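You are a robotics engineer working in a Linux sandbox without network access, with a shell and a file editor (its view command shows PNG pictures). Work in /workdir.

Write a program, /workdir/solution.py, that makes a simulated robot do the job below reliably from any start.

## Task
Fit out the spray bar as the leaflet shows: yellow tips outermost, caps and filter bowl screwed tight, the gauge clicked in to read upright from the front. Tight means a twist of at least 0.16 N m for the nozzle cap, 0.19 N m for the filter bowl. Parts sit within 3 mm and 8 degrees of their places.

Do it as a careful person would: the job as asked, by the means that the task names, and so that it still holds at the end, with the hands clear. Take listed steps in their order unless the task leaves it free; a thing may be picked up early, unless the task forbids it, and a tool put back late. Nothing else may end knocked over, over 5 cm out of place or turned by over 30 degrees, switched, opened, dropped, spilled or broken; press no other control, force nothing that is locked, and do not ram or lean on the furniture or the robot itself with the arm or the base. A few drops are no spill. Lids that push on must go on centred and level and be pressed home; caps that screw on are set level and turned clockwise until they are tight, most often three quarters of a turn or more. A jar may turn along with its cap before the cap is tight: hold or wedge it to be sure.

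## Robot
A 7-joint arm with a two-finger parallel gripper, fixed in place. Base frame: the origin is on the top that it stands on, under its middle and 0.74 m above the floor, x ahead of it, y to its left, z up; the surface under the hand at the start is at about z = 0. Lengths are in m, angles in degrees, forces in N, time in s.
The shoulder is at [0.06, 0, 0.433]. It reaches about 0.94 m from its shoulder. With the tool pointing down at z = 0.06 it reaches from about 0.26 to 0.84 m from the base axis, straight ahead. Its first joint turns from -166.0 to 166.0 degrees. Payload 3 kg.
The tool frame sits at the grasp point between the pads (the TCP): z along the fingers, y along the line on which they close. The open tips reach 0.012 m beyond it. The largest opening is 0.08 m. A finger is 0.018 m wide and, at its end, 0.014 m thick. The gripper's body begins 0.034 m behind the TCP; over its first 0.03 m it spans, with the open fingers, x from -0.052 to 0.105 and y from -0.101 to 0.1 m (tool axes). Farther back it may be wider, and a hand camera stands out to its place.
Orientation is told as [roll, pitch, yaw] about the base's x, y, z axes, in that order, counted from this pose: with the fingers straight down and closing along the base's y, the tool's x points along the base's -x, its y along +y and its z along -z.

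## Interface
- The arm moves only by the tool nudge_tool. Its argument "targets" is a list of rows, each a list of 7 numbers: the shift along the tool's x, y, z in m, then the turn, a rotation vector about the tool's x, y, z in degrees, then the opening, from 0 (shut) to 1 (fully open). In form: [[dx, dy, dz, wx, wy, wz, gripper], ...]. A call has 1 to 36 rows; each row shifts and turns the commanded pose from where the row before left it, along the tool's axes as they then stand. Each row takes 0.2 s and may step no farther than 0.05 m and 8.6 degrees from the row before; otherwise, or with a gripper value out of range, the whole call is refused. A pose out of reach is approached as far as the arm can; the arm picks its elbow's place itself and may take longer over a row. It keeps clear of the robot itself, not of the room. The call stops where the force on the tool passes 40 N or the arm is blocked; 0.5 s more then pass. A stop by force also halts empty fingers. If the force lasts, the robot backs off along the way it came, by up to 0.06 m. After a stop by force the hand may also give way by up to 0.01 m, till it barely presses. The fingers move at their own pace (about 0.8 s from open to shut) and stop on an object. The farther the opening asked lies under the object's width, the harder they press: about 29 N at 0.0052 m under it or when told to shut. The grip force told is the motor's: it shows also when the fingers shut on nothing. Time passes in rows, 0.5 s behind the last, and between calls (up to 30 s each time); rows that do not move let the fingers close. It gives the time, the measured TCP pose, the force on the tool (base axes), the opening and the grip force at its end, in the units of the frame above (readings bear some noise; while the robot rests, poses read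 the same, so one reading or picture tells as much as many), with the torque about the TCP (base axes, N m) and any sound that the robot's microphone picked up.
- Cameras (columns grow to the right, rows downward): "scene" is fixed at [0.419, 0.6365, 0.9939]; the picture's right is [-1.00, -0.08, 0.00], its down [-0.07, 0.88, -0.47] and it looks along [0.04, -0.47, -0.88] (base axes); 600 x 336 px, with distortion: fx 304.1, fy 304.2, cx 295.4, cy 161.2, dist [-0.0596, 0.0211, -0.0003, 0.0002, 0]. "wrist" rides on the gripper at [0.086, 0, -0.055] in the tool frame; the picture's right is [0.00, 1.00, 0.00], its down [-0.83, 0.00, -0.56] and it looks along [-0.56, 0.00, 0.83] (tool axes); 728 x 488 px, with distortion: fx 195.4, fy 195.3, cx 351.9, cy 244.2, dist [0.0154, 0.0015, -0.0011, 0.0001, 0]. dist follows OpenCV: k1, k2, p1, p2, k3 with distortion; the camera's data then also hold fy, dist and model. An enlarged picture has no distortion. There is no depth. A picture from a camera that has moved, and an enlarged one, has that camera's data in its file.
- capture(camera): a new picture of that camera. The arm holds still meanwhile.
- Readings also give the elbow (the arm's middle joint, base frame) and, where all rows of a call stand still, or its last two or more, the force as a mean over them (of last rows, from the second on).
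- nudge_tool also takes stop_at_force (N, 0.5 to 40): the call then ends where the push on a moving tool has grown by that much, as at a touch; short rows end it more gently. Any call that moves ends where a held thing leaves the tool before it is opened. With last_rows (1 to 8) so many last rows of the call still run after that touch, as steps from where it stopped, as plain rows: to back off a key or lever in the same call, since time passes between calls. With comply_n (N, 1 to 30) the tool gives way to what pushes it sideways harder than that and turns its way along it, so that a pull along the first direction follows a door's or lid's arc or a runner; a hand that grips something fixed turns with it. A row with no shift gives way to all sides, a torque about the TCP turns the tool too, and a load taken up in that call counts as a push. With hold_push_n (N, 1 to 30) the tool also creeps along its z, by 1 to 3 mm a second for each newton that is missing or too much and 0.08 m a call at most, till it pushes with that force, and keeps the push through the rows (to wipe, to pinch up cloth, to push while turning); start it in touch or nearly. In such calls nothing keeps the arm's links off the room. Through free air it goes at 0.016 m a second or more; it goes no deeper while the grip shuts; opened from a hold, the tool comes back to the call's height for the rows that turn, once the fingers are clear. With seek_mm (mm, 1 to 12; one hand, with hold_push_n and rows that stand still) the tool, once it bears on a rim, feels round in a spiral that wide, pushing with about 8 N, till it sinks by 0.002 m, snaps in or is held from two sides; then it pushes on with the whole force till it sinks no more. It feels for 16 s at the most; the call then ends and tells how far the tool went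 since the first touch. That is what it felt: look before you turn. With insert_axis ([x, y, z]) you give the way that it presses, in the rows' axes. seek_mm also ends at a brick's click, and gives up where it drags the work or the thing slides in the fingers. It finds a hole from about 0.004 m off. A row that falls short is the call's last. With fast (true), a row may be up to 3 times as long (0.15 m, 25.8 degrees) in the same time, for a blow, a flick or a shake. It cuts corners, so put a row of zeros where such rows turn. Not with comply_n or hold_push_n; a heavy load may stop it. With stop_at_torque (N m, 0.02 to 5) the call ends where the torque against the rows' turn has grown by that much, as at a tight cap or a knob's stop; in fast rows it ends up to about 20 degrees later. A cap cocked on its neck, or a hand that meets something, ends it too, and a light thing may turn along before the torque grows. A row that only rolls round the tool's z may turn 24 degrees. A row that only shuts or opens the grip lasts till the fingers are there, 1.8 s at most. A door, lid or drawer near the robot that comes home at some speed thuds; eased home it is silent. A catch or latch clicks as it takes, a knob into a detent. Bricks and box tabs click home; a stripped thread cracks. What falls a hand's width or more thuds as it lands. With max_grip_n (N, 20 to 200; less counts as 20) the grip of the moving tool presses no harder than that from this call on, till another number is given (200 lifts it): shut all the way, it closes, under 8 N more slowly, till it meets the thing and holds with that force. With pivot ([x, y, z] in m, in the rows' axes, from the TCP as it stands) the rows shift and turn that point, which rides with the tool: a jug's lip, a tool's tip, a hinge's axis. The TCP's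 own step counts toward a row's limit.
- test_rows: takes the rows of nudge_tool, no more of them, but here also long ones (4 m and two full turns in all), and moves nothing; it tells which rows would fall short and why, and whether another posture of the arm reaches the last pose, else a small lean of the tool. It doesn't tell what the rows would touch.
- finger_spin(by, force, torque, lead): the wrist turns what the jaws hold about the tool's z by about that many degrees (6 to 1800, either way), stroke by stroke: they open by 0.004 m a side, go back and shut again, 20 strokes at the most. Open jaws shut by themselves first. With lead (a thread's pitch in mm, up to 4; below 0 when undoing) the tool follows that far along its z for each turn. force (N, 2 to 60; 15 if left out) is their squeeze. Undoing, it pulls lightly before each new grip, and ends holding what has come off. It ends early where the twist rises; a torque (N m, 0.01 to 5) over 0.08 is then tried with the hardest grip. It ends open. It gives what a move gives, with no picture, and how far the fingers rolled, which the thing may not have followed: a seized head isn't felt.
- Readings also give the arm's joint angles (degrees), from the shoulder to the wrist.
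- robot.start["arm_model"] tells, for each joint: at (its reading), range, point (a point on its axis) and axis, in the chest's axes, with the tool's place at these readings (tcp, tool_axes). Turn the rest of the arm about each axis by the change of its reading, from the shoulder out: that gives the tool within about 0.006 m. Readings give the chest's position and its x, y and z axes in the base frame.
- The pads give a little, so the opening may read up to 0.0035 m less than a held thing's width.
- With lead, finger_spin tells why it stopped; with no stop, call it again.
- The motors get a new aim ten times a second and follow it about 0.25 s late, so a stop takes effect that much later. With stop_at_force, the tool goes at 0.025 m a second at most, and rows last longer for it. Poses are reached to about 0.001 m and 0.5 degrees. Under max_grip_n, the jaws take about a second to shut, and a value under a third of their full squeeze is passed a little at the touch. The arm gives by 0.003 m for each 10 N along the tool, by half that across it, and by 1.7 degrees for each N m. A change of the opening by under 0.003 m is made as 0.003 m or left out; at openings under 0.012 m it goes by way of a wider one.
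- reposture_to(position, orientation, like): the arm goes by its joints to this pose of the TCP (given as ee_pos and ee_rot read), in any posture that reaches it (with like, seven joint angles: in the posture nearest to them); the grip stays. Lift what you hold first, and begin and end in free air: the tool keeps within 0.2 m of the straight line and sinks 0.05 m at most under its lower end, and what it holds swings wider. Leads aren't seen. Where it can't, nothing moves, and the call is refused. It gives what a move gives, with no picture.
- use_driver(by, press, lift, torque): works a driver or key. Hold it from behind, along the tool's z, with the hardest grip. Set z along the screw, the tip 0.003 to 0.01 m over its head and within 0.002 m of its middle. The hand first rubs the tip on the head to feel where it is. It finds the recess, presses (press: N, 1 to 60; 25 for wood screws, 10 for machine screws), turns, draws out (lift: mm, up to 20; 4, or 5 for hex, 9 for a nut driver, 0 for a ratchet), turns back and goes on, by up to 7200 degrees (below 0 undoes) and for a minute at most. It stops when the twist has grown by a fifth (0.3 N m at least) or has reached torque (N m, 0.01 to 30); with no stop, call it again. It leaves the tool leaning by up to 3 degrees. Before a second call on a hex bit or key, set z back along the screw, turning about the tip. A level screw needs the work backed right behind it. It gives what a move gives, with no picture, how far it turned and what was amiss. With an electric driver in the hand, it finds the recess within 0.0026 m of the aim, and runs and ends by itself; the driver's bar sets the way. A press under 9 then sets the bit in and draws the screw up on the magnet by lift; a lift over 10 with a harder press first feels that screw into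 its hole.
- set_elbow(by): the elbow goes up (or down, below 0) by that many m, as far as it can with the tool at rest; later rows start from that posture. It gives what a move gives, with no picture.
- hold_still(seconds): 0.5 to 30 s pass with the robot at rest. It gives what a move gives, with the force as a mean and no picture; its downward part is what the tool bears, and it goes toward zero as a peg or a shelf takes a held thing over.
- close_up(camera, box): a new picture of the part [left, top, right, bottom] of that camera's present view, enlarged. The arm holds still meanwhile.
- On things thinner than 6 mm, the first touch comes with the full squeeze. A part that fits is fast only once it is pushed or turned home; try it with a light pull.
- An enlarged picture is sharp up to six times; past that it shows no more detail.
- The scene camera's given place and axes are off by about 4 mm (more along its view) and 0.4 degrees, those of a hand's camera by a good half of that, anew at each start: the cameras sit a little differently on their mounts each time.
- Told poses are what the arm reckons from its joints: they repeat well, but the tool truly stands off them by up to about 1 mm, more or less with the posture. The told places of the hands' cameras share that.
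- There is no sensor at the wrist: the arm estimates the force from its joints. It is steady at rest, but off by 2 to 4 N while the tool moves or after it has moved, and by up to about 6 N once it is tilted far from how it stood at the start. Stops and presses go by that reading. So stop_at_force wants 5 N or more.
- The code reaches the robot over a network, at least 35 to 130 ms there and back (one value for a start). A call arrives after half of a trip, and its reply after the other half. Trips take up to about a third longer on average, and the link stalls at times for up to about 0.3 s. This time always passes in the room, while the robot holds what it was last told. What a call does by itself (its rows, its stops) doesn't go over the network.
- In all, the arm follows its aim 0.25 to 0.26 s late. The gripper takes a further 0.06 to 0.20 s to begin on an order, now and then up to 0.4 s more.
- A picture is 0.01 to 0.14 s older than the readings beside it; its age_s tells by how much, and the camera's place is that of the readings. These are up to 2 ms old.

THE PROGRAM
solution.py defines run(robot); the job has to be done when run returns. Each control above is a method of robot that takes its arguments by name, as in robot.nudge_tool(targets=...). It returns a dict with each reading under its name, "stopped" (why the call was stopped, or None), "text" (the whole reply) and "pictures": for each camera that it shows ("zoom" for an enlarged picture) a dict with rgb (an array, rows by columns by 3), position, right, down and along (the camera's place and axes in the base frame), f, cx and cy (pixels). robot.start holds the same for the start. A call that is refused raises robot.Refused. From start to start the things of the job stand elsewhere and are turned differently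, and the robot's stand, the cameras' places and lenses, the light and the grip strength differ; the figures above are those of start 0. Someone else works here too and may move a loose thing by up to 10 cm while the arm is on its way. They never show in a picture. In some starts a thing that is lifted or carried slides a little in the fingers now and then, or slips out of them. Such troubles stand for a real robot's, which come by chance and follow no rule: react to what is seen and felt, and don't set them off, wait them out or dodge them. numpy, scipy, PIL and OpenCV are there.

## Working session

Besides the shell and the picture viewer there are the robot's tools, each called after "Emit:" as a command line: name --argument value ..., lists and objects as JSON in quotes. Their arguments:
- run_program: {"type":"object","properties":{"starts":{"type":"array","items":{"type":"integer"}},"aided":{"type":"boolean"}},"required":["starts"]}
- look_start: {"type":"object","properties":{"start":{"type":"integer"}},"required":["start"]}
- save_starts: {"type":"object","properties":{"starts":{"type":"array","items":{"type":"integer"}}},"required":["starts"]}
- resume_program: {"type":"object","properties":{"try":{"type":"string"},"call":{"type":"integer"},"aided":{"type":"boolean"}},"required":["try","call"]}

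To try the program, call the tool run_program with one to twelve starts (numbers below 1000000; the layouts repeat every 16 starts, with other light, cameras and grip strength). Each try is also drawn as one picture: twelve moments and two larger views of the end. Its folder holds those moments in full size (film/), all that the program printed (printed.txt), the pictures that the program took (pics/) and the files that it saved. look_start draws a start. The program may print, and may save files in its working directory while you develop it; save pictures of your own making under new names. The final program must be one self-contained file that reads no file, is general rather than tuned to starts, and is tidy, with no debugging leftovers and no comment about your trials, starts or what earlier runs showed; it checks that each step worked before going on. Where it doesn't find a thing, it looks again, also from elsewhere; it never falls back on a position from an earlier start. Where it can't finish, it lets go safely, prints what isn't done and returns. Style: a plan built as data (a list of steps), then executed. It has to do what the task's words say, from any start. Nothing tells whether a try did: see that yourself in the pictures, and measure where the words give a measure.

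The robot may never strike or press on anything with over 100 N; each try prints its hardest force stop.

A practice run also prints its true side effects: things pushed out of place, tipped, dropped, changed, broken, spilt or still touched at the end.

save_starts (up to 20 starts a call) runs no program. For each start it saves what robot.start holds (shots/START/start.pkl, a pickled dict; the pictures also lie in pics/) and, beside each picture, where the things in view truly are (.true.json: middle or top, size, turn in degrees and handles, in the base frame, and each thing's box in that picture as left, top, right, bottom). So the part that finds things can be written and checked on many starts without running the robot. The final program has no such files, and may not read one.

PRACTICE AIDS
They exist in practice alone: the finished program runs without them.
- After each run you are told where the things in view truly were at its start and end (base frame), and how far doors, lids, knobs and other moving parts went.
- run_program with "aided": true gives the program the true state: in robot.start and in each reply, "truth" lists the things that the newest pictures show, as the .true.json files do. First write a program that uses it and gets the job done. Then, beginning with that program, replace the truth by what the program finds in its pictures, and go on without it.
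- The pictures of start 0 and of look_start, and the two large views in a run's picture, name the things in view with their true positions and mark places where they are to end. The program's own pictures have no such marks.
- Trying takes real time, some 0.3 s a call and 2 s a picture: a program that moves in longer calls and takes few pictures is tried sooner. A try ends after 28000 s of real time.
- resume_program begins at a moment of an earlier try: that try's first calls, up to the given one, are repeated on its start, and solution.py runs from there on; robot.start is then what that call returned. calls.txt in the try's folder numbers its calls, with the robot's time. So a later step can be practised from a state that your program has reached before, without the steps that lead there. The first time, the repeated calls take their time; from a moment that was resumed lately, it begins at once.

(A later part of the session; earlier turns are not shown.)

View /workdir/v/a.png

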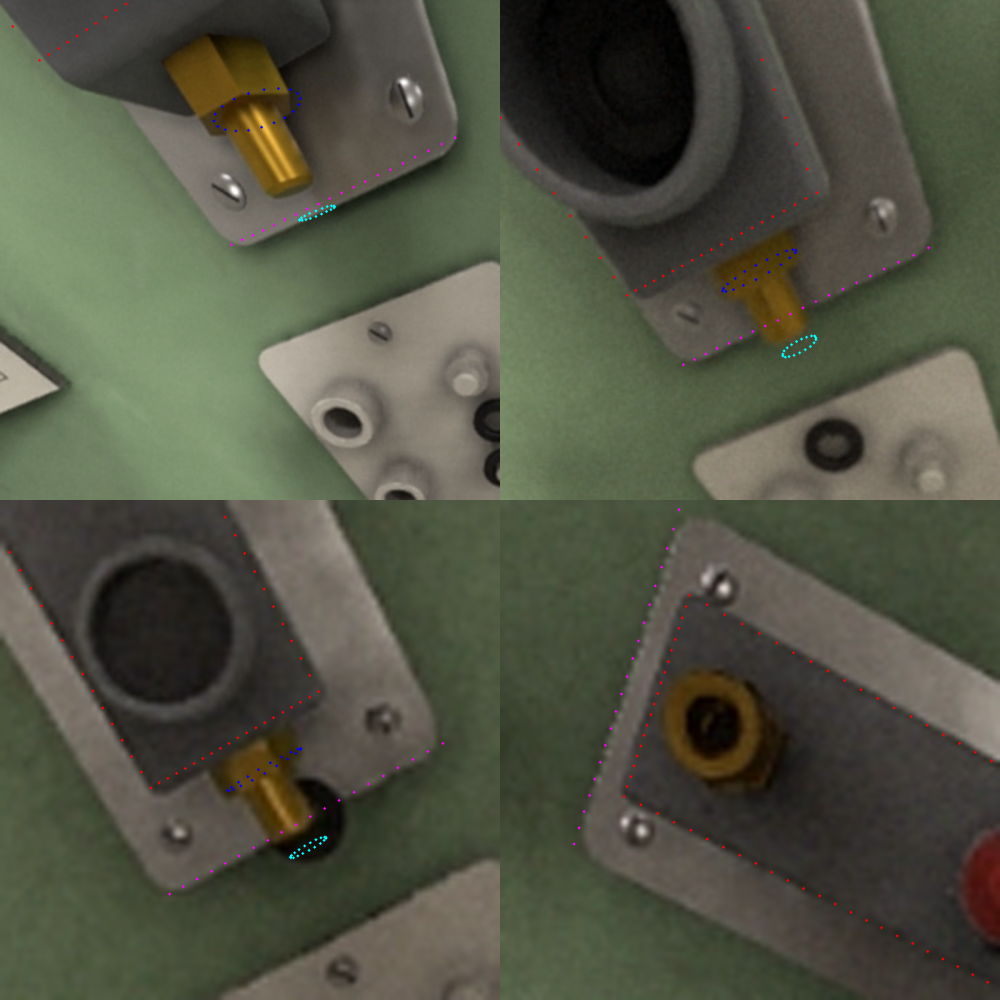

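```bash
cd /workdir && ls && wc -l src/*.py && cat src/a_geometry.py src/c_bench.py
```

```text
__pycache__
build.sh
cal0.npy
cal_0.npy
cal_16.npy
cal_32.npy
cal_48.npy
dev_common.py
dev_wrap.py
e1.py
e2.py
e3.py
e4.py
ed.py
ex1.py
ex2.py
ex3.py
ex4.py
ex5.py
ex6.py
ex7.py
ex8.py
exbase.py
exlib.py
fitshape.py
fs2.py
lg.sh
lib.py
m1.py
m2.py
m3.py
m4.py
m5.py
m6.py
meas.py
mk.sh
off.py
pics
rg.sh
runs
sh.sh
sheet.py
shots
solution.py
src
src_bak1
src_bak2
src_bak3
src_bak4
src_bak5
src_bak6
src_bak7
st.py
start0
t1.py
t10.py
t11.py
t12.py
t13.py
t14.py
t15.py
t16.py
t17.py
t18.py
t19.py
t2.py
t20.py
t21.py
t22.py
t23.py
t24.py
t25.py
t26.py
t27.py
t28.py
t29.py
t3.py
t30.py
t31.py
t32.py
t33.py
t34.py
t35.py
t36.py
t37.py
t38.py
t39.py
t4.py
t40.py
t41.py
t42.py
t43.py
t44.py
t5.py
t6.py
t7.py
t8.py
t9.py
tools.py
tr.sh
v
vw.py
x_drop.py
x_four.py
x_gauge.py
x_last.py
x_probe.py
x_seal.py
x_seek.py
x_survey.py
x_tip.py
   187 src/a_geometry.py
   397 src/b_vision.py
   370 src/c_bench.py
   177 src/d_arm.py
   289 src/e_plan.py
   588 src/f_work.py
  2008 total
"""Fits out the pretreat spray bar: finds the parts with the wrist camera and puts them on in the leaflet's order."""
from collections import Counter
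from contextlib import contextmanager, suppress
from dataclasses import dataclass, replace

import cv2
import numpy as np
from scipy import ndimage
from scipy.sparse.csgraph import dijkstra
from scipy.spatial.transform import Rotation

MM = 1e-3
UP = np.array([0., 0., 1.])
TOOL_DOWN = np.diag([-1., 1., -1.])


class Trouble(Exception):
    """Something did not go as it should."""


# ---------------------------------------------------------------- geometry

def unit(vector):
    return vector / np.maximum(np.linalg.norm(vector, axis=-1, keepdims=True), 1e-12)


def turn(rotation_vector):
    """The matrix of a rotation vector given in degrees."""
    return Rotation.from_rotvec(rotation_vector, degrees=True).as_matrix()


def angle_between(a, b):
    return np.degrees(np.arccos(np.clip(unit(a) @ unit(b), -1, 1)))


def bearing(vector):
    return np.degrees(np.arctan2(vector[..., 1], vector[..., 0]))


def level(heading):
    """The level unit vector of a heading."""
    return np.array([np.cos(np.radians(heading)), np.sin(np.radians(heading)), 0.])


def tool_axes(heading, lean=0.):
    """Tool axes with the camera facing the heading and the fingers leaning that way from straight down."""
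    return turn(UP * heading) @ turn([0, -lean, 0]) @ TOOL_DOWN


def lattice(*ranges):
    """All combinations of the ranges, one to a row."""
    return np.stack(np.meshgrid(*ranges, indexing='ij'), -1).reshape(-1, len(ranges))


@dataclass
class Frame:
    """An origin and three axes (columns)."""
    origin: np.ndarray
    axes: np.ndarray

    @staticmethod
    def on_bench(x, y, heading):
        return Frame(np.array([x, y, 0.]), turn(UP * heading))

    def outer(self, points):
        return np.asarray(points) @ self.axes.T + self.origin

    def inner(self, points):
        return (np.asarray(points) - self.origin) @ self.axes

    def __matmul__(self, other):
        return Frame(self.outer(other.origin), self.axes @ other.axes)

    def inverse(self):
        return Frame(-self.origin @ self.axes, self.axes.T)

    def shifted(self, by):
        return Frame(self.origin + by, self.axes)


BASE = Frame(np.zeros(3), np.eye(3))


@dataclass
class Pose:
    """Where a round part is: the middle of its foot, and its axis from the foot to the head."""
    foot: np.ndarray
    axis: np.ndarray

    def at(self, height):
        return self.foot + self.axis * height

    def outer(self, frame):
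        return Pose(frame.outer(self.foot), frame.axes @ self.axis)

    def inner(self, frame):
        return Pose(frame.inner(self.foot), self.axis @ frame.axes)

    @property
    def is_lying(self):
        return abs(self.axis[2]) < 0.9


class Box:
    def __init__(self, frame, low, high):
        self.frame, self.low, self.high = frame, np.minimum(low, high), np.maximum(low, high)

    def distance(self, points):
        beyond = np.abs(self.frame.inner(points) - (self.low + self.high) / 2) - (self.high - self.low) / 2
        return np.linalg.norm(np.maximum(beyond, 0), axis=-1) + np.minimum(beyond.max(-1), 0)

    def hides(self, eye, points, margin=0.):
        """Which of the points lie behind the box, seen from the eye."""
        start = self.frame.inner(eye)
        way = self.frame.inner(points) - start + 1e-12
        a, b = (self.low - margin - start) / way, (self.high + margin - start) / way
        near, far = np.minimum(a, b).max(-1), np.maximum(a, b).min(-1)
        return (near < far) & (near < 1) & (far > 0)

    def grown(self, by):
        return Box(self.frame, self.low - by, self.high + by)

    def skin(self, pitch):
        """Points all over the surface."""
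        points = lattice(*(np.linspace(a, b, int(np.ceil((b - a) / pitch)) + 1) for a, b in zip(self.low, self.high)))
        return self.frame.outer(points[(np.isclose(points, self.low) | np.isclose(points, self.high)).any(1)])


class Cylinder:
    def __init__(self, pose, radius, height):
        self.pose, self.radius, self.height = pose, radius, height

    def distance(self, points):
        offset = points - self.pose.at(self.height / 2)
        along = offset @ self.pose.axis
        out = np.sqrt(np.maximum((offset * offset).sum(-1) - along ** 2, 0)) - self.radius
        over = np.abs(along) - self.height / 2
        return np.hypot(np.maximum(out, 0), np.maximum(over, 0)) + np.minimum(np.maximum(out, over), 0)

    def hides(self, eye, points, margin=0.):
        return self.distance(np.linspace(eye, points, 60)).min(0) < margin

    def skin(self, pitch):
        """Points all over the mantle."""
        across = unit(np.cross(self.pose.axis, [0.48, 0.64, 0.6]))
        angle, height = lattice(np.linspace(0, 2 * np.pi, 16, endpoint=False),
                                np.linspace(0, self.height, int(self.height / pitch) + 2)).T[..., None]
        return self.pose.at(height) + self.radius * (across * np.cos(angle) + np.cross(self.pose.axis, across) * np.sin(angle))


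def clearance(points, obstacles):
    """The distance from each point to the nearest obstacle."""
    nearest = np.ones(points.shape[:-1])
    for obstacle in obstacles:
        nearest = np.minimum(nearest, obstacle.distance(points))
    return nearest


# ---------------------------------------------------------------- the robot's own shape

PAD_MIDDLE, PAD_HALF = np.array([0., 0., 0.0034]), np.array([0.009, 0.04, 0.0086])
STAND = Box(BASE, (-0.22, -0.132, 0.062), (0.145, 0.222, 0.102))
ROBOT_BODY = [
    STAND,
    Box(BASE, (-0.10, -0.10, 0.10), (0.07, 0.10, 0.25)),
    Cylinder(Pose(np.array([0.06, 0., 0.10]), UP), 0.074, 0.40),
    Cylinder(Pose(np.array([0.06, 0., 0.10]), UP), 0.094, 0.13),  # the berth that the arm gives its own base
    Cylinder(Pose(np.array([-0.17, 0.17, 0.10]), UP), 0.05, 1.2),
]
HAND_BODY = [
    Box(BASE, (-0.021, -0.101, -0.055), (0.021, 0.101, -0.034)),
    Box(BASE, (-0.027, -0.103, -0.075), (0.027, 0.103, -0.055)),
    Box(BASE, (-0.032, -0.104, -0.106), (0.032, 0.104, -0.075)),
    Box(BASE, (-0.052, -0.016, -0.086), (-0.025, 0.016, -0.045)),
    Box(BASE, (0.03, -0.006, -0.098), (0.08, 0.006, -0.066)),
    Box(Frame(np.array([0.086, 0., -0.055]), turn([0, -34, 0])), (-0.015, -0.015, -0.028), (0.015, 0.015, 0.)),
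]


def finger_boxes(gap):
    """The two fingers in the tool frame: pad, shank and root."""
    return [Box(BASE, (-half, side * (gap / 2 + inside), top), (half, side * (gap / 2 + outside), bottom))
            for side in (-1, 1)
            for half, inside, outside, top, bottom in ((0.009, 0., 0.0145, -0.006, 0.012),
                                                       (0.010, 0.009, 0.022, -0.018, -0.006),
                                                       (0.011, 0.013, 0.027, -0.034, -0.018))]



# ---------------------------------------------------------------- the parts and the bar

@dataclass(eq=False)
class Kind:
    """A kind of part. Heights are in m from its foot; entry, catch and seat are heights of its foot above the bench."""
    name: str
    count: int
    shape: Shape            # as seen loose
    colour: str             # the mask that shows it
    mark: float             # the height of what that mask shows
    width: float            # where it is gripped
    grip: float             # the height for the middle of the pads
    lowest: float           # the pads stay above this height
    entry: float            # where it begins to overlap what it goes onto
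    catch: float            # below this it has found its way in
    seat: float             # where it belongs
    guide: tuple            # the shape of what it goes onto, and the height of that
    held: Shape = None      # as seen in the hand, if that differs
    fitted: Shape = None    # as seen on the bar, if that differs
    tilts: tuple = (0,)     # how far its axis rises when it lies on its side
    squeeze: float = 0.     # the opening that holds it
    torque: float = 0.      # the twist to screw it on with
    push: float = 7.        # the force to seat it with
    stride: float = 0.      # the opening with which the fingertips press it home
    slack: float = 0.       # how far it may tilt when it is let go on the bench
    play: float = 0.0006    # how far it may seem to shift in the fingers without having slid
    perch: float = 0.       # the height of its foot on a stand of its own

    def __post_init__(self):
        self.held, self.fitted = self.held or self.shape, self.fitted or self.shape
        self.waist = self.shape.z[np.abs(2 * self.shape.r - self.width) < 0.0006][[0, -1]]

    def resting_poses(self, point, mark, support=0.):
        """The ways a part may rest with its mark over a point: first upright, then upside down and on its side."""
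        axes = [UP] if self in REVERSIBLE else [UP, -UP]
        axes += [level(heading) * np.cos(np.radians(tilt)) + UP * np.sin(np.radians(tilt))
                 for tilt in self.tilts for heading in range(0, 360, 15)]
        poses = [Pose(point - axis * mark, axis) for axis in axes]
        return [Pose(pose.foot + UP * (support - self.shape.lowest_point(pose)), pose.axis) for pose in poses]


STRAINER_HEAD = [(10.5, 24, 1), (10.5, 32, 1), (5.2, 32, 1), (5.2, 41, 1), (3.9, 43, 1), (0, 43, 1)]
TIP_OUTLINE = [(0, 0, 0), (10.5, 0, 1), (10.5, 3.1, 1), (9.7, 4, 1), (7.8, 4, 1), (7.8, 17.6, 1), (4.9, 22, 1), (2.5, 22, 1),
               (0, 22, 0)]
SEAL_OUTLINE = [(0, 0, 0), (9.9, 0, 1), (10.5, 0.6, 1), (10.5, 3.4, 1), (9.9, 4, 1)]
ELEMENT_HEAD = [(13, 42, 0), (13, 54.5, 1), (11.6, 56, 1), (0, 56, 1)]
PORT_BORE, NECK_BORE, COUPLER_BORE = (disc(7.05), 0.0735), (disc(13.6), 0.0590), (disc(5.3), 0.0650)
BARE_STRAINER = Shape('red', [(0, 24, 0), *STRAINER_HEAD])
SEALED_STRAINER = Shape('red', [(0, 24, 0), *STRAINER_HEAD[:2], (10.5, 35.4, 0), (9.9, 36, 0), (5.2, 36, 0), *STRAINER_HEAD[3:]])
COVERED_STRAINER = Shape('red', [(0, 24, 0), *STRAINER_HEAD[:2], (10.5, 40, 0), (0, 40, 0)])
STANDING_ELEMENT = Shape('green', [(0, 20, 0), (13, 20, 0), *ELEMENT_HEAD], 0.08)

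STRAINER = Kind('strainer', 4, Shape('red', [(0, 0, 0), (5.5, 0, 1), (6.5, 1.5, 1), (6.5, 6.2, 1), (6.5, 20, 0), (6.5, 24, 1),
                                             *STRAINER_HEAD]),
                'red', mark=0.031, width=0.021, grip=0.0335, lowest=0.025, entry=0.074, catch=0.060, seat=0.050,
                guide=PORT_BORE, fitted=BARE_STRAINER, tilts=(10,))
SEAL = Kind('seal', 4, Shape('dark', [*SEAL_OUTLINE, (0, 4, 1)], 0.25),
            'black', mark=0.003, width=0.021, grip=0.005, lowest=-0.002, entry=0.093, catch=0.089, seat=0.082,
            guide=(BARE_STRAINER, 0.050), tilts=(0,), squeeze=0.0195, slack=60, perch=0.015,
            held=Shape('dark', [(5.7, 0, 0), *SEAL_OUTLINE[1:], (5.7, 4, 1), (5.7, 0, 1)], 0.25),
            fitted=Band('dark', [*SEAL_OUTLINE, (5.2, 4, 1), (5.2, 9, 0), (3.9, 11, 0), (0, 11, 0)]))
YELLOW_TIP, BLUE_TIP = (
    Kind(f'{colour} tip', 2, Shape(colour, TIP_OUTLINE, flanks=False), colour, mark=0.010, width=0.0156, grip=0.014,
         lowest=0.0054, entry=0.093, catch=0.090, seat=0.086, guide=(SEALED_STRAINER, 0.050), tilts=(-10,), slack=22)
    for colour in ('yellow', 'blue'))
CAP = Kind('cap', 4, Shape('dark', [(0, 0, 0), (16.4, 0, 1), (17.05, 2, 1), (17.05, 24.3, 1), (16.6, 25, 1), (16.6, 27, 1),
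                                    (15.8, 28, 1), (0, 28, 1)]),
           'black', mark=0.020, width=0.034, grip=0.017, lowest=0.005, entry=0.108, catch=0.078, seat=0.0655,
           guide=(COVERED_STRAINER, 0.050), torque=0.28, slack=22, play=0.001)
ELEMENT = Kind('filter element', 1, Shape('green', [(0, 0, 0), (11.6, 0, 1), (13, 1.5, 1), (13, 14, 1), *ELEMENT_HEAD], 0.08),
               'green', mark=0.050, width=0.026, grip=0.046, lowest=0.036, entry=0.060, catch=0.052, seat=0.044,
               guide=NECK_BORE, fitted=STANDING_ELEMENT)
BOWL = Kind('filter bowl', 1, Shape('pale', [(0, 0, 0), (23.4, 0, 1), (23.4, 17.2, 1), (21.3, 17.2, 1), (21.2, 55.6, 1),
                                             (17.2, 60, 1), (13.9, 61, 1), (0, 61, 1)], 0.06),
            'pale', mark=0.025, width=0.0425, grip=0.040, lowest=0.025, entry=0.100, catch=0.064, seat=0.0515,
            guide=(STANDING_ELEMENT, 0.044), tilts=(-3, -56), torque=0.32, slack=10, play=0.0016)
GAUGE = Kind('gauge', 1, Dial('yellow', [(0, 0, 0), (3.8, 0, 1), (4.8, 1, 1), (4.8, 18, 1), (8, 18, 1), (8, 26, 1), (25, 26, 0),
                                         (25, 48, 0), (0, 48, 0)]),
             'pale', mark=0.048, width=0.050, grip=0.039, lowest=0.028, entry=0.066, catch=0.056, seat=0.048,
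             guide=COUPLER_BORE, tilts=(0, 38), push=26., stride=0.034, perch=0.007)
KINDS = (STRAINER, SEAL, YELLOW_TIP, BLUE_TIP, CAP, ELEMENT, GAUGE, BOWL)
REVERSIBLE = (SEAL, ELEMENT)

# The bar's frame: from the filter neck along the bar, and away from its label. Sockets: place, radius, top, bore.
SOCKETS = {'neck': (0., 0.018, 0.060, NECK_BORE), 'coupler': (0.337, 0.011, 0.066, COUPLER_BORE),
           **{f'port {k + 1}': (0.0745 + 0.065 * k, 0.015, 0.074, PORT_BORE) for k in range(4)}}
BAR_HEIGHT = 0.044
STEM_MARK, STEM_RADIUS = 0.018, 0.008


def patch(xs, ys, height=0.):
    return lattice(xs, ys, [height])


def rim(length, width):
    """Points round a rectangle on the bench."""
    return np.vstack([patch(np.linspace(-0.45, 0.45, 12) * length, [-width / 2, width / 2]),
                      patch([-length / 2, length / 2], np.linspace(-0.4, 0.4, 5) * width)])


# What the fixed things look like from above: points of one height each, their mask, and how much they count.
BAR_LOOK = [(patch(np.linspace(-0.015, 0.32, 14), [-0.01, 0.01], 0.045), 'grey', 1.),
            (rim(0.416, 0.072) + (0.164, 0, 0), 'other', 1.),
            (rim(0.448, 0.104) + (0.164, 0, 0), 'bench', 1.),
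            (patch([0.33, 0.337, 0.344], [-0.007, 0, 0.007], 0.06), 'yellow', 0.5)]
TRAY_LOOK = [(rim(0.19, 0.093), 'pale', 1.), (rim(0.218, 0.121), 'bench', 1.)]
< truncated lines 416-436 >
...e = ~view.cover([box.grown(0.002) for box in view.blockers + ROBOT_BODY[:2]])
                visible = ndimage.map_coordinates(free, pixels.T[::-1], order=0) & (view.camera.inner(points)[:, 2] > 0.05)
                seen += visible
                shown += visible * sample(np.float32(masks[colour]), pixels)
            plane = np.minimum(shown, 1) if colour == 'bench' else shown / np.maximum(seen, 1)
            self.planes[colour, height] = np.float32(plane).reshape(self.CELLS)
        return self.planes[colour, height]

    def scores(self, look, places, heading):
        total = 0.
        for points, colour, weight in look:
            cells = (places[:, None] + (points @ turn(UP * heading).T)[:, :2] - self.CORNER) / self.CELL
            total += weight * cv2.remap(self.plane(colour, points[0, 2]), np.float32(cells[..., ::-1]), None,
                                        cv2.INTER_LINEAR).mean(1)
        return total / sum(weight for _, _, weight in look)

    def match(self, look, places, headings):
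        """The frame on the bench where a look fits best, and how well."""
        for _ in range(2):
            scores = np.array([self.scores(look, places, heading) for heading in headings])
            row, column = np.unravel_index(scores.argmax(), scores.shape)
            place, heading = places[column], headings[row]
            places, headings = place + lattice(*[np.arange(-12, 13, 2) * MM] * 2), heading + np.arange(-3, 3.1, 0.5)
        return Frame.on_bench(*place, heading), scores.max()

    def where(self, colour, height, stride=2):
        """The places that show a colour."""
        shown = self.plane(colour, height)[::stride, ::stride] > 0.6
        return self.places.reshape(*self.CELLS, 2)[::stride, ::stride][shown]

    def bench_top(self):
        """The bench's top as a flat box."""
        green = cv2.morphologyEx(np.uint8(self.plane('bench', 0.) > 0.6), cv2.MORPH_OPEN, np.ones((5, 5)))
        labels, _ = ndimage.label(cv2.dilate(green, np.ones((7, 7))))
        largest = (labels == np.bincount(labels[labels > 0]).argmax()) & (green > 0)
        middle, size, heading = cv2.minAreaRect(np.float32(self.places[largest.ravel()]))
        return Box(Frame.on_bench(*middle, heading), np.r_[size, 0] / -2 - UP * 0.1, np.r_[size, 0] / 2)


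# ---------------------------------------------------------------- what stands where

@dataclass(eq=False)
class Thing:
    kind: Kind
    pose: Pose
    socket: str = None
    floor: float = 0.

    @property
    def solid(self):
        return Cylinder(self.pose, self.kind.shape.radius, self.kind.shape.height)

    @property
    def shape(self):
        return self.kind.fitted if self.socket else self.kind.shape

    def settle(self):
        """Raises a pose that was measured as sunk into the floor."""
        self.pose = Pose(self.pose.foot + UP * max(self.floor - self.kind.shape.lowest_point(self.pose), 0), self.pose.axis)


class Bench:
    """The fixed things, the loose parts and the parts on the bar."""

    def __init__(self, views):
        self.tint = bench_tint(views)
        overview = Overview(views, self.tint)
        self.top = overview.bench_top()
        places = overview.where('grey', 0.045)
        places = places[self.holds(places)]
        if not len(places):
            raise Trouble('the spray bar was not found')
        self.bar, bar_score = overview.match(BAR_LOOK, places, np.arange(0, 360, 3))
        heading = bearing(self.bar.axes[:, 0])
        around = self.bar.outer(patch(np.arange(-0.45, 0.65, 0.008), np.arange(-0.3, 0.3, 0.008)))[:, :2]
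        tray, tray_score = overview.match(TRAY_LOOK, around, heading + np.arange(-90, 90, 6))
        behind = self.bar.outer(patch(np.arange(-0.3, 0.6, 0.008), np.arange(0.06, 0.33, 0.008)))[:, :2]
        leaflet, leaflet_score = overview.match(LEAFLET_LOOK, behind, heading + np.arange(-30, 31, 3))
        if min(bar_score, tray_score, leaflet_score) < 0.7:
            raise Trouble('the spray bar, the tray or the leaflet was not found')
        self.tray = Box(tray, (-0.102, -0.053, 0), (0.102, 0.053, 0.005))
        self.leaflet = [Box(leaflet @ Frame(np.zeros(3), turn([-30, 0, 0])), (-0.215, -0.003, 0), (0.215, 0.008, 0.31)),
                        Box(leaflet, (-0.215, 0, 0), (0.215, 0.196, 0.003))]
        self.loose, self.fitted, self.doubted, self.perches, self.handled = [], [], [], [], set()

    def holds(self, places, margin=0.):
        """Which places lie on the bench's top."""
        return (np.abs(self.top.frame.inner(np.c_[places, 0 * places[:, 0]]))[:, :2] < self.top.high[:2] - margin).all(1)

    def socket(self, name, height=0.):
        return Pose(self.bar.outer([SOCKETS[name][0], 0, height]), UP)

    def slabs(self):
        """The fixed things with a flat top: the bar, its foot plate, the tray and the foot of the gauge's stand."""
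        return [Box(self.bar, (-0.05, -0.022, 0), (0.357, 0.021, BAR_HEIGHT)),
                Box(self.bar, (-0.051, -0.043, 0), (0.379, 0.043, 0.004)), self.tray,
                *(Box(BASE.shifted(place), (-0.032, -0.032, 0), (0.032, 0.032, 0.005)) for kind, place in self.perches if kind is GAUGE)]

    def sockets(self):
        return [Cylinder(self.socket(name), radius, top) for name, (_, radius, top, _) in SOCKETS.items()]

    def posts(self):
        """What rises from the stands: the gauge's holder, the pegs of the seals and the cups across from them."""
        posts = []
        for kind, place in self.perches:
            across = self.tray.frame.axes[:, 1] * np.sign(self.tray.frame.inner(place)[1])
            posts += [Cylinder(Pose(place - across * offset, UP), radius, height) for offset, radius, height in
                      ([(0, 0.011, 0.028)] if kind is GAUGE else [(0, 0.0075, 0.015), (0, 0.0045, 0.025), (0.052, 0.012, 0.02)])]
        return posts

    def walls(self):
        """Walls are taken to stand at every edge of the bench but the robot's."""
        robot = self.top.frame.inner(np.zeros(3))
        sides = sorted(np.vstack([np.eye(3)[:2], -np.eye(3)[:2]]), key=lambda side: np.abs(side) @ self.top.high - side @ robot)
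        return [Box(self.top.frame.shifted(self.top.frame.axes @ side * (np.abs(side) @ self.top.high + 2)), [-2] * 3, [2] * 3)
                for side in sides[1:]]

    def obstacles(self, but=None, floor=0.):
        """Everything that stands on or round the bench, but what shares the axis of a given pose.
        Tops that are no higher than a given floor count as a little lower."""
        solids = [*self.sockets(), *self.posts(), *(thing.solid for thing in self.loose + self.fitted + self.doubted)]
        solids = [solid for solid in solids if but is None or np.linalg.norm((solid.pose.foot - but.foot)[:2]) > 0.005]
        slabs = [Box(slab.frame, slab.low, slab.high - UP * 0.008 * (slab.high[2] < floor + 0.001)) for slab in self.slabs()]
        return [*solids, *slabs, *self.leaflet, *self.walls(), *ROBOT_BODY]

    def screens(self, eye, point, radius, but=None):
        """What may stand in the way of a look at a ball round a point."""
        return [solid for solid in self.obstacles(but or Pose(point, UP)) if solid.hides(eye, point[None], radius)]

    def align_bar(self, sightings):
        """Lays the bar's frame through the sockets that were seen, given as (name, place)."""
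        along = np.array([SOCKETS[name][0] for name, _ in sightings])
        if len(along) < 3 or np.ptp(along) < 0.12:
            raise Trouble('the sockets of the spray bar were not found')
        places = np.array([place[:2] for _, place in sightings])
        heading = bearing((along - along.mean()) @ places)
        self.bar = Frame.on_bench(*np.median(places - along[:, None] * level(heading)[:2], 0), heading)

    def floor(self, point):
        """The height of the top that lies under a point."""
        return max([slab.high[2] for slab in self.slabs() if slab.high[2] < point[2] and slab.distance(point * (1, 1, 0)) < 0.002],
                   default=0.)

    def is_perched(self, kind, point):
        """Whether a part at a point sits on its stand. Each stand is known by the part that was first seen on it."""
        gaps = [np.linalg.norm((place - point)[:2]) for other, place in self.perches if other is kind]
        unknown = len(gaps) < kind.count and (kind is GAUGE or self.tray.distance(point * (1, 1, 0)) < 0.003)
        return kind.perch > 0 and (unknown or min(gaps, default=1) < 0.005)

    def supports(self, kind, view, pixel, mark):
        """The heights that a part may rest at if its mark lies at a pixel."""
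        if self.is_perched(kind, view.point_at(pixel, kind.perch + mark)):
            return [kind.perch]
        low, high = (self.floor(view.point_at(pixel, height + min(mark, 0.03))) for height in (0.004, BAR_HEIGHT))
        return [low, high] if high == BAR_HEIGHT and kind in self.handled else [low]

    def identify(self, kind, view, pixel, mark):
        """The best pose of a part whose mark lies at a pixel, and its quality."""
        shape, upright, others = kind.shape, [], []
        for support in self.supports(kind, view, pixel, mark):
            for pose in kind.resting_poses(view.point_at(pixel, support + mark), mark, support):
                shift = view.point_at(pixel, pose.at(mark)[2]) - pose.at(mark)
                found = shape.search(Pose(pose.foot + shift, pose.axis), view, 0.014)
                if pose.axis[2] < 0.999:
                    others.append(found)
                    continue
                upright.append(shape.fit(found[0], view, (0.004, 0.004, 0.002)))
                if upright[-1][1] > 0.85:
                    return upright[-1]
        for pose, _ in sorted(others, key=lambda found: -found[1])[:3]:
            pose, quality = shape.fit(pose, view, (0.004, 0.004, 0.001), (3, 3, 10) if pose.is_lying else (0, 0, 0))
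            upright.append((pose, quality - 0.08))
        return max(upright, key=lambda fitted: fitted[1])

    def at_hand(self, kind):
        return [thing for thing in self.loose if thing.kind is kind]

    def missing(self, kind):
        return kind.count - sum(thing.kind is kind for thing in self.loose + self.fitted)

    def notice(self, view, zoom, but=None):
        """Brings the list of loose parts up to date with a whole picture; zoom gives enlarged views of it.
        Only parts of a kind that has been handled can have come to lie on the bar."""
        masks = sort_pixels(view, self.tint)
        screens = view.cover([box.grown(0.003) for box in (*view.blockers, *ROBOT_BODY[:2], *self.leaflet)])
        for kind in KINDS:
            body, plate, *stands = (slab.grown(0.002) for slab in self.slabs())
            neutral = kind.colour in ('black', 'pale')
            sockets, bar = (view.cover(solids, -0.005 if neutral else kind.mark) for solids in (self.sockets(), [body] + [plate] * neutral))
            hidden = screens | sockets | view.cover([stand.grown(0.006) for stand in {GAUGE: stands[:1], BOWL: stands}.get(kind, [])])
            mask = ndimage.binary_fill_holes(masks[kind.colour]) & ~hidden
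            doubtful = [thing for thing in self.loose if thing.kind is kind and thing is not but
                        and self.looks_amiss(thing, view, hidden | (bar & (thing.floor < BAR_HEIGHT)))]
            self.loose = [thing for thing in self.loose if thing not in doubtful]
            on_bar = kind in self.handled and kind.colour != 'pale'
            self.find_new(kind, view, zoom, mask if on_bar else mask & ~bar, kind.mark, min(kind.shape.radius, 0.015))
            for thing in doubtful:
                spot = view.cover([thing.solid])
                if self.missing(kind) and self.is_vacant(thing.pose.at(kind.mark)) and (spot & mask).sum() > 0.1 * spot.sum():
                    self.loose.append(thing)
        self.find_new(GAUGE, view, zoom, masks['yellow'] & ~screens & ~view.cover(self.sockets()), STEM_MARK, STEM_RADIUS)

    def looks_amiss(self, thing, view, hidden):
        """Whether a part's place is in plain view, but the part doesn't show there."""
        shape, spot = thing.shape, view.cover([thing.solid])
        others = view.cover([other.solid for other in self.loose + self.fitted if other is not thing])
        if not view.shows(thing.solid.skin(1)).all() or (spot & (hidden | others)).sum() > 0.2 * spot.sum() \
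                or np.linalg.norm(thing.pose.foot - view.camera.origin) > 0.4:
            return False
        return shape.likeness(shape.search(thing.pose, view, 0.006)[0], view) < 0.55

    def is_vacant(self, point):
        return all(np.linalg.norm(point - thing.pose.at(thing.kind.mark)) > 0.014 for thing in self.loose)

    def find_new(self, kind, view, zoom, mask, mark, size):
        """Looks closely at the blobs of about that size which no known part accounts for."""
        for _ in range(12):
            if not self.missing(kind):
                return
            known = [Cylinder(Pose(thing.pose.at(-0.004), thing.pose.axis), thing.kind.shape.radius + 0.004, thing.kind.shape.height + 0.008)
                     for thing in self.loose + self.fitted + self.doubted
                     if thing.kind.colour == kind.colour or kind.colour in ('black', 'pale')]
            mask = mask & ~view.cover(known)
            depth = ndimage.gaussian_filter(ndimage.distance_transform_edt(mask), 1)
            peaks = np.argwhere((depth == ndimage.maximum_filter(depth, 7)) & (depth > 0.9))[:, ::-1]
            points = np.array([view.point_at(peak, mark) for peak in peaks]).reshape(-1, 3)
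            sizes = (depth[peaks[:, 1], peaks[:, 0]] + 0.7) / np.array([view.pixels_per_metre(point) for point in points])
            likely = np.flatnonzero(self.holds(points[:, :2], 0.008) & (sizes > 0.45 * size) & (sizes < 2.2 * kind.shape.radius))
            if not len(likely):
                return
            index = likely[sizes[likely].argmax()]
            close = zoom(points[index], 0.06 + 1.5 * kind.shape.height)
            close.blockers += self.screens(close.camera.origin, points[index], kind.shape.height)
            pose, quality = self.identify(kind, close, close.project(points[index]), mark)
            thing = Thing(kind, pose, floor=self.floor(np.r_[pose.at(kind.shape.height / 2)[:2], kind.shape.lowest_point(pose) + 0.008]))
            if quality > 0.55 and self.is_vacant(pose.at(kind.mark)) and view.shows(thing.solid.skin(0.01)).mean() > 0.6 \
                    and self.holds(pose.at(kind.shape.height / 2)[None, :2], 0.008)[0]:
                self.loose.append(thing)
                if self.is_perched(kind, pose.foot) and all(np.linalg.norm((place - pose.foot)[:2]) > 0.02 for _, place in self.perches):
                    self.perches.append((kind, pose.foot * (1, 1, 0)))
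            spot = view.cover([Cylinder(Pose(points[index] - UP * size, UP), 1.3 * size, 2 * size)])
            mask = mask & ~spot
```

```bash
cd /workdir && cat src/f_work.py | head -330
```

```text
# ---------------------------------------------------------------- the work

PLAN = [
    (STRAINER, 'port 1'), (SEAL, 'port 1'), (YELLOW_TIP, 'port 1'), (CAP, 'port 1'),
    (STRAINER, 'port 2'), (STRAINER, 'port 3'), (STRAINER, 'port 4'),
    (SEAL, 'port 2'), (SEAL, 'port 3'), (SEAL, 'port 4'),
    (BLUE_TIP, 'port 2'), (BLUE_TIP, 'port 3'), (YELLOW_TIP, 'port 4'),
    (CAP, 'port 2'), (CAP, 'port 3'), (CAP, 'port 4'),
    (ELEMENT, 'neck'), (BOWL, 'neck'), (GAUGE, 'coupler'),
]
ARM_GIVE = 0.0003     # m for each N along the tool
FINGER_TIPS = 0.012   # m beyond the TCP
THREAD_LEAD = 3       # mm for each turn
THREAD_LENGTH = 1200  # degrees from set on to tight, about
TRIES = 3             # to put a part on with one grip
NEEDLE_AT_REST = 220  # its bearing in the bar's frame when the dial reads upright from the front


@dataclass
class Load:
    """The part in the hand, with its pose in the tool frame."""
    kind: Kind
    held: Pose
    askew: bool = False
    needle: np.ndarray = None
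    tries: int = 0

    @property
    def points(self):
        return Thing(self.kind, self.held).solid.skin(0.01)


class Fitter:
    def __init__(self, robot):
        self.arm = Arm(robot)
        self.bench = self.planner = self.load = None
        self.tried = []

    # ---- moving and looking

    def travel(self, goal, posture):
        """Goes to a pose along a free route, and plans anew when the arm refuses a stretch."""
        refused = []
        while len(refused) < 5:
            route = self.planner.route(posture, self.load.points if self.load else None, refused)
            for frame, via in zip([*self.arm.model.frames(route)[:-1], goal], route):
                if not self.arm.swing(frame, via):
                    refused.append((self.arm.posture, via))
                    break
                self.check_grip()
            else:
                return
        raise Trouble('the arm refuses to go there')

    @contextmanager
    def visit(self, way):
        """Goes to the top of a way, and back there afterwards from wherever on it the hand is."""
        self.travel(way.goal.shifted(way.hover), way.posture)
        try:
            yield
        finally:
            self.withdraw(way)

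    def withdraw(self, way):
        """Goes back up a way. A part that holds fast is let go."""
        arm = self.arm
        rise = way.goal.origin[2] + way.lift[2] - arm.aim.origin[2]
        if rise > 0:
            lifted = arm.aim.shifted(UP * rise)
            if self.load and arm.move(lifted, 0.005, stop_at_force=18):
                self.let_go()
            arm.reach(lifted, 0.008)
        share = (way.goal.origin[2] + way.hover[2] - arm.aim.origin[2]) / (way.hover[2] - way.lift[2])
        if share > 0.05:
            arm.reach(arm.aim.shifted((way.hover - way.lift) * share), 0.02)

    def lookout(self, azimuth, reach, height):
        """A frame of the tool that looks down on the bench, with its posture (None if out of reach)."""
        model = self.arm.model
        frame = Frame(model.shoulder * (1, 1, 0) + level(azimuth) * reach + UP * height, tool_axes(azimuth, -15))
        origins, axes = frame.origin[None], frame.axes[None]
        postures, reached = model.inverse(origins, axes, model.seeds(origins, axes)[:, 0])
        return frame, postures[0] if reached[0] else None

    def survey(self):
        """Calibrates the camera on the fingers, finds the fixed things, then the sockets and the parts."""
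        arm = self.arm
        arm.set_opening(0.08)
        views, fingers = [], []
        for azimuths in ((-60, 0, 60), (30, -30, -90, 90)):
            for azimuth in azimuths:
                arm.swing(*self.lookout(azimuth, 0.36, 0.36))
                fingers.append(arm.picture(arm.tool.origin, 0.085))
                views.append(arm.look())
            try:
                arm.calibrate(fingers, views)
                self.bench = Bench(views)
                break
            except Trouble as trouble:
                last = trouble
        else:
            raise last
        self.planner = Planner(arm, self.bench)
        sightings = []
        for along in sorted((-0.15, 0.17, 0.5), key=lambda u: -bearing(self.bench.bar.outer([u, 0, 0]))):
            self.look_at(self.bench.bar.outer([along, 0, 0]))
            sightings += self.sight_sockets()
        self.bench.align_bar(sightings)

    def sight_sockets(self):
        """The places of the nearby sockets."""
        whole, sightings = View(self.arm.lens, self.arm.tool @ self.arm.mount, self.arm.blockers(self.arm.tool)), []
        for name, (_, _, _, (shape, height)) in SOCKETS.items():
            pose = self.bench.socket(name, height)
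            if whole.shows(pose.foot[None], 0.008)[0] and angle_between(whole.camera.origin - pose.foot, UP) < 36:
                view = self.arm.look(pose.foot, 0.05)
                pose, quality = shape.fit(shape.search(pose, view, 0.012)[0], view, (0.003, 0.003, 0.001))
                if quality > 0.7:
                    sightings.append((name, pose.foot))
        return sightings

    def look_at(self, point, height=0.3):
        """Goes to where the camera overlooks a point and notes the parts that it sees."""
        offset = (point - self.arm.model.shoulder) * (1, 1, 0)
        body, fingers = hand_points(0.08, 0.03)
        for back in (0., 0.08, 0.16, 0.24):
            frame, posture = self.lookout(np.clip(bearing(offset), -105, 105), np.clip(np.linalg.norm(offset) - back, 0.36, 0.66 - back), height)
            if posture is not None and clearance(frame.outer(np.vstack([body, fingers])), self.bench.obstacles()).min() > 0.025:
                self.travel(frame, posture)
                self.arm.set_opening(0.08)
                self.bench.notice(self.arm.look(), self.arm.look)
                return

    def search(self, kind):
        """Looks all over the bench, from near to far, until a part of that kind turns up; last at those that were doubted."""
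        bench, top = self.bench, self.bench.top
        points = top.frame.outer(patch(*(np.linspace(0.13 - half, half - 0.13, int(half / 0.11)) for half in top.high[:2])))
        points += self.planner.chance.normal(0, 0.025, points.shape) * (1, 1, 0)
        for point in sorted(points, key=lambda point: np.linalg.norm(point - self.arm.tool.origin)):
            if bench.at_hand(kind):
                return
            with suppress(Trouble):
                self.look_at(point, 0.24)
        while bench.doubted and not bench.at_hand(kind):
            self.look_at(bench.doubted.pop().pose.foot, 0.2)
        if not bench.at_hand(kind):
            raise Trouble(f'no {kind.name} was found')

    def look_closely(self, shape, pose, span):
        """An enlarged view of something that should lie within a span of that pose."""
        middle, size = pose.at(shape.height / 2), max(shape.height, 2 * shape.radius)
        view = self.arm.look(middle, size + 0.02 + 2 * span)
        view.blockers += self.bench.screens(view.camera.origin, middle, 0.7 * size + span, pose)
        return view

    def measure(self, shape, pose, span, *doubts):
        return shape.locate(pose, self.look_closely(shape, pose, span), span, *doubts)

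    def cost_of(self, way):
        """A way's cost, raised for each time that the like of it was tried in this step."""
        return way.cost + 3 * sum(np.linalg.norm(frame.origin - way.goal.origin) < 0.015
                                  and angle_between(frame.axes[:, 0], way.goal.axes[:, 0]) < 25 for frame in self.tried)

    # ---- the part in the hand

    def is_holding(self):
        return not self.arm.lost_hold and self.arm.gap > self.load.kind.width - 0.004

    def check_grip(self):
        if self.load and not self.is_holding():
            raise Trouble(f'the {self.load.kind.name} slipped out of the fingers')

    def measure_load(self):
        """Finds out how the part sits in the fingers now."""
        load, shape = self.load, self.load.kind.held
        if load.askew:
            return self.check_grip()
        view = self.arm.look(load.held.outer(self.arm.tool).at(shape.height / 2), max(shape.height, 2 * shape.radius) + 0.035)
        self.check_grip()
        pose = shape.follow(load.held.outer(view.tool), view, load.kind.play)
        if shape.likeness(pose, view) < 0.35:
            load.askew = True
            raise Trouble(f'the {load.kind.name} was not seen in the fingers')
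        load.held = between_pads(pose.inner(view.tool))
        if load.kind is GAUGE and shape.legibility(pose, view) > (0.4 if load.needle is None else 0.6):
            load.needle = shape.needle(pose, view) @ view.tool.axes

    # ---- taking a part

    def choose(self, kind, socket):
        """The best part of a kind and the way to take it."""
        seat = self.bench.socket(socket, kind.seat)
        turns = lattice(HEADINGS, [0] if kind.torque else LEANS)
        onward = np.full(len(turns), np.inf)
        for way in self.planner.placings(kind, socket, [grasp_frame(kind, seat, tool_axes(*angles)) for angles in turns]):
            onward[way.index] = way.cost
        things = sorted(self.bench.at_hand(kind), key=lambda thing: np.linalg.norm(thing.pose.foot - seat.foot))
        things = [thing for thing in things if thing.socket] or things
        best = np.inf, None, None
        for thing in things:
            for way in self.planner.grasps(thing):
                lean = upright_lean(thing.pose.inner(way.goal))
                fitting = np.abs(turns[:, 1] - lean) < (2 if kind.torque else 5.5)
                if kind is GAUGE:
                    fitting &= (np.abs((turns[:, 0] - way.heading + 180) % 360 - 180) < 6) & (lean < 5)
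                direct = onward[fitting].min(initial=np.inf) + (lean / 30) ** 2
                by_bench = 5 + (max(lean - 22 - kind.slack, -50 - kind.slack - lean, 0) / 6) + (lean / 60) ** 2
                best = min(best, (self.cost_of(way) + min(direct, by_bench), thing, way), key=lambda option: option[0])
            if best[0] < 1.5:
                break
        if best[1]:
            return best[1:]
        for thing in things:
            ways = self.planner.pinches(thing)
            if ways:
                return thing, min(ways, key=self.cost_of)
        for thing in things:
            for blocker in self.blockers(thing):
                ways = self.planner.grasps(blocker) or self.planner.pinches(blocker)
                if ways:
                    return blocker, min(ways, key=self.cost_of)
        self.bench.loose.remove(things[0])
        self.bench.doubted.append(things[0])
        raise Trouble(f'the hand has no way to the {kind.name}')

    def blockers(self, thing):
        """The loose parts nearby without which the hand would have a way to a part."""
        loose = self.bench.loose
        gaps = {other: np.linalg.norm(other.pose.foot - thing.pose.foot) for other in loose if other is not thing}
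        for other in sorted((other for other in gaps if gaps[other] < 0.14), key=gaps.get):
            loose.remove(other)
            freed = self.planner.grasps(thing) or self.planner.pinches(thing)
            loose.append(other)
            if freed:
                yield other

    def take(self, thing, way):
        arm, kind = self.arm, thing.kind
        arm.set_opening(opening_for(kind, way.askew))
        self.tried.append(way.goal)
        with self.visit(way):
            self.bench.notice(arm.look(), arm.look, thing)
            goal = self.aim_at(thing, way.goal, way.askew, again=False)
            if self.planner.clearances(*(np.array([value]) for value in (goal.origin, goal.axes, way.lift, way.hover)),
                                       arm.opening, self.bench.obstacles(thing.pose, thing.floor))[0] < 0.0003:
                self.tried.pop()
                raise Trouble(f'the way to the {kind.name} is not free')
            arm.reach(goal.shifted(way.hover))
            if arm.move(goal.shifted(way.lift), 0.01, stop_at_force=10) or arm.move(goal, 0.004, stop_at_force=10):
                raise Trouble(f'the hand met something on its way to the {kind.name}')
            if np.linalg.norm(goal.origin - arm.tool.origin) > 0.004:
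                raise Trouble(f'the arm fell short of the {kind.name}')
            goal = self.aim_at(thing, goal, way.askew, again=True)
            if np.linalg.norm(goal.origin - arm.tool.origin) > 0.0012 and not way.askew:
                arm.move(goal, 0.004, stop_at_force=10)
            self.bench.loose.remove(thing)
            self.bench.handled.add(kind)
            self.close_on(thing, way.askew)
            if kind.torque and thing.socket:
                self.unscrew()
        if not self.load:
            self.bench.loose.append(thing)
            raise Trouble(f'the {kind.name} did not come with the hand')
        self.measure_load()

    def aim_at(self, thing, goal, askew, again):
        """Looks at a part, unless it is hidden from here, and corrects the frame to grip it in."""
        kind, shape, before, span = thing.kind, thing.shape, thing.pose, 0.003 if again else 0.008
        view = self.look_closely(shape, before, span)
        if view.shows(thing.solid.skin(0.005)).mean() < 0.4:
            return goal
        pose, likeness = shape.locate(before, view, span, (0, 0, 0) if abs(before.axis[2]) > 0.999 else (2, 2, 4))
        if likeness < (0.25 if again else 0.5):
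            self.bench.loose.remove(thing)
            raise Trouble(f'the {kind.name} is no longer where it was')
        if again and likeness < 0.6:
            return goal
        thing.pose = pose
        if askew:
            sight, shift = unit(before.foot - view.camera.origin), thing.pose.at(kind.grip) - before.at(kind.grip)
            shift = (shift - sight * (shift @ sight)) * (1, 1, 0)
            thing.pose = Pose(before.foot + shift, before.axis)
            return goal.shifted(shift)
        swivel = (bearing(thing.pose.axis) - bearing(goal.axes[:, 1])) % 180 - 90 if before.is_lying else 0
        return grasp_frame(kind, thing.pose, turn(UP * swivel) @ goal.axes, thing.floor)

    def close_on(self, thing, askew):
        arm, kind = self.arm, thing.kind
        held = thing.pose.inner(arm.tool)
        arm.set_opening(kind.squeeze)
        arm.lost_hold = False
        self.load = Load(kind, held if askew else between_pads(held), askew, tries=TRIES if thing.socket else 0)
        if not self.is_holding() or (arm.gap > 2 * kind.shape.radius + 0.002 and not askew):
            self.let_go()
            raise Trouble(f'the fingers missed the {kind.name}')

    # ---- putting it down on the bench

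    def set_down(self):
        """Stands the part on a free spot, or lays it there if the hand cannot lean that far.
        A part that is held askew goes down as it came up."""
        arm, load, kind = self.arm, self.load, self.load.kind
        lean = upright_lean(load.held)
        leans = [lean - np.sign(lean) * tilt for tilt in (0, kind.slack / 2, kind.slack, 90, 80, 100, 110)]
        for axes in [arm.tool.axes] if load.askew else [tool_axes(0, lean) for lean in leans if -62 < lean < 40]:
            for spot in self.planner.free_spots(kind, arm.tool.origin):
                goals = [self.resting_frame(turn(UP * heading) @ axes, spot) for heading in HEADINGS]
                ways = self.planner.ways(goals, 0.006, 0.072, opening_for(kind, load.askew), self.bench.obstacles(), load.points)
                if ways and ways[0].cost < 4:
                    return self.lower(min(ways, key=lambda way: way.cost + abs(self.misturn(way.goal.axes)) / 45), spot)
        raise Trouble(f'there is no room to put the {kind.name} down')

    def resting_frame(self, axes, spot):
        """The tool's frame with which the part in it just touches the bench at a spot."""
        shape, pose = self.load.kind.shape, self.load.held.outer(Frame(np.zeros(3), axes))
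        lowest_pad = (axes @ PAD_MIDDLE)[2] - pad_reach(axes[2])
        return Frame(spot - np.r_[pose.at(shape.height / 2)[:2], min(shape.lowest_point(pose), lowest_pad - 0.001)], axes)

    def lower(self, way, spot):
        arm, bench, kind = self.arm, self.bench, self.load.kind
        with self.visit(way):
            with suppress(Trouble):
                self.measure_load()
            self.check_grip()
            goal = self.resting_frame(way.goal.axes, spot)
            if not arm.move(goal.shifted(way.lift), 0.01, stop_at_force=10):
                arm.move(goal.shifted(UP * -0.001), 0.002, stop_at_force=6)
            pose = self.load.held.outer(arm.tool)
```

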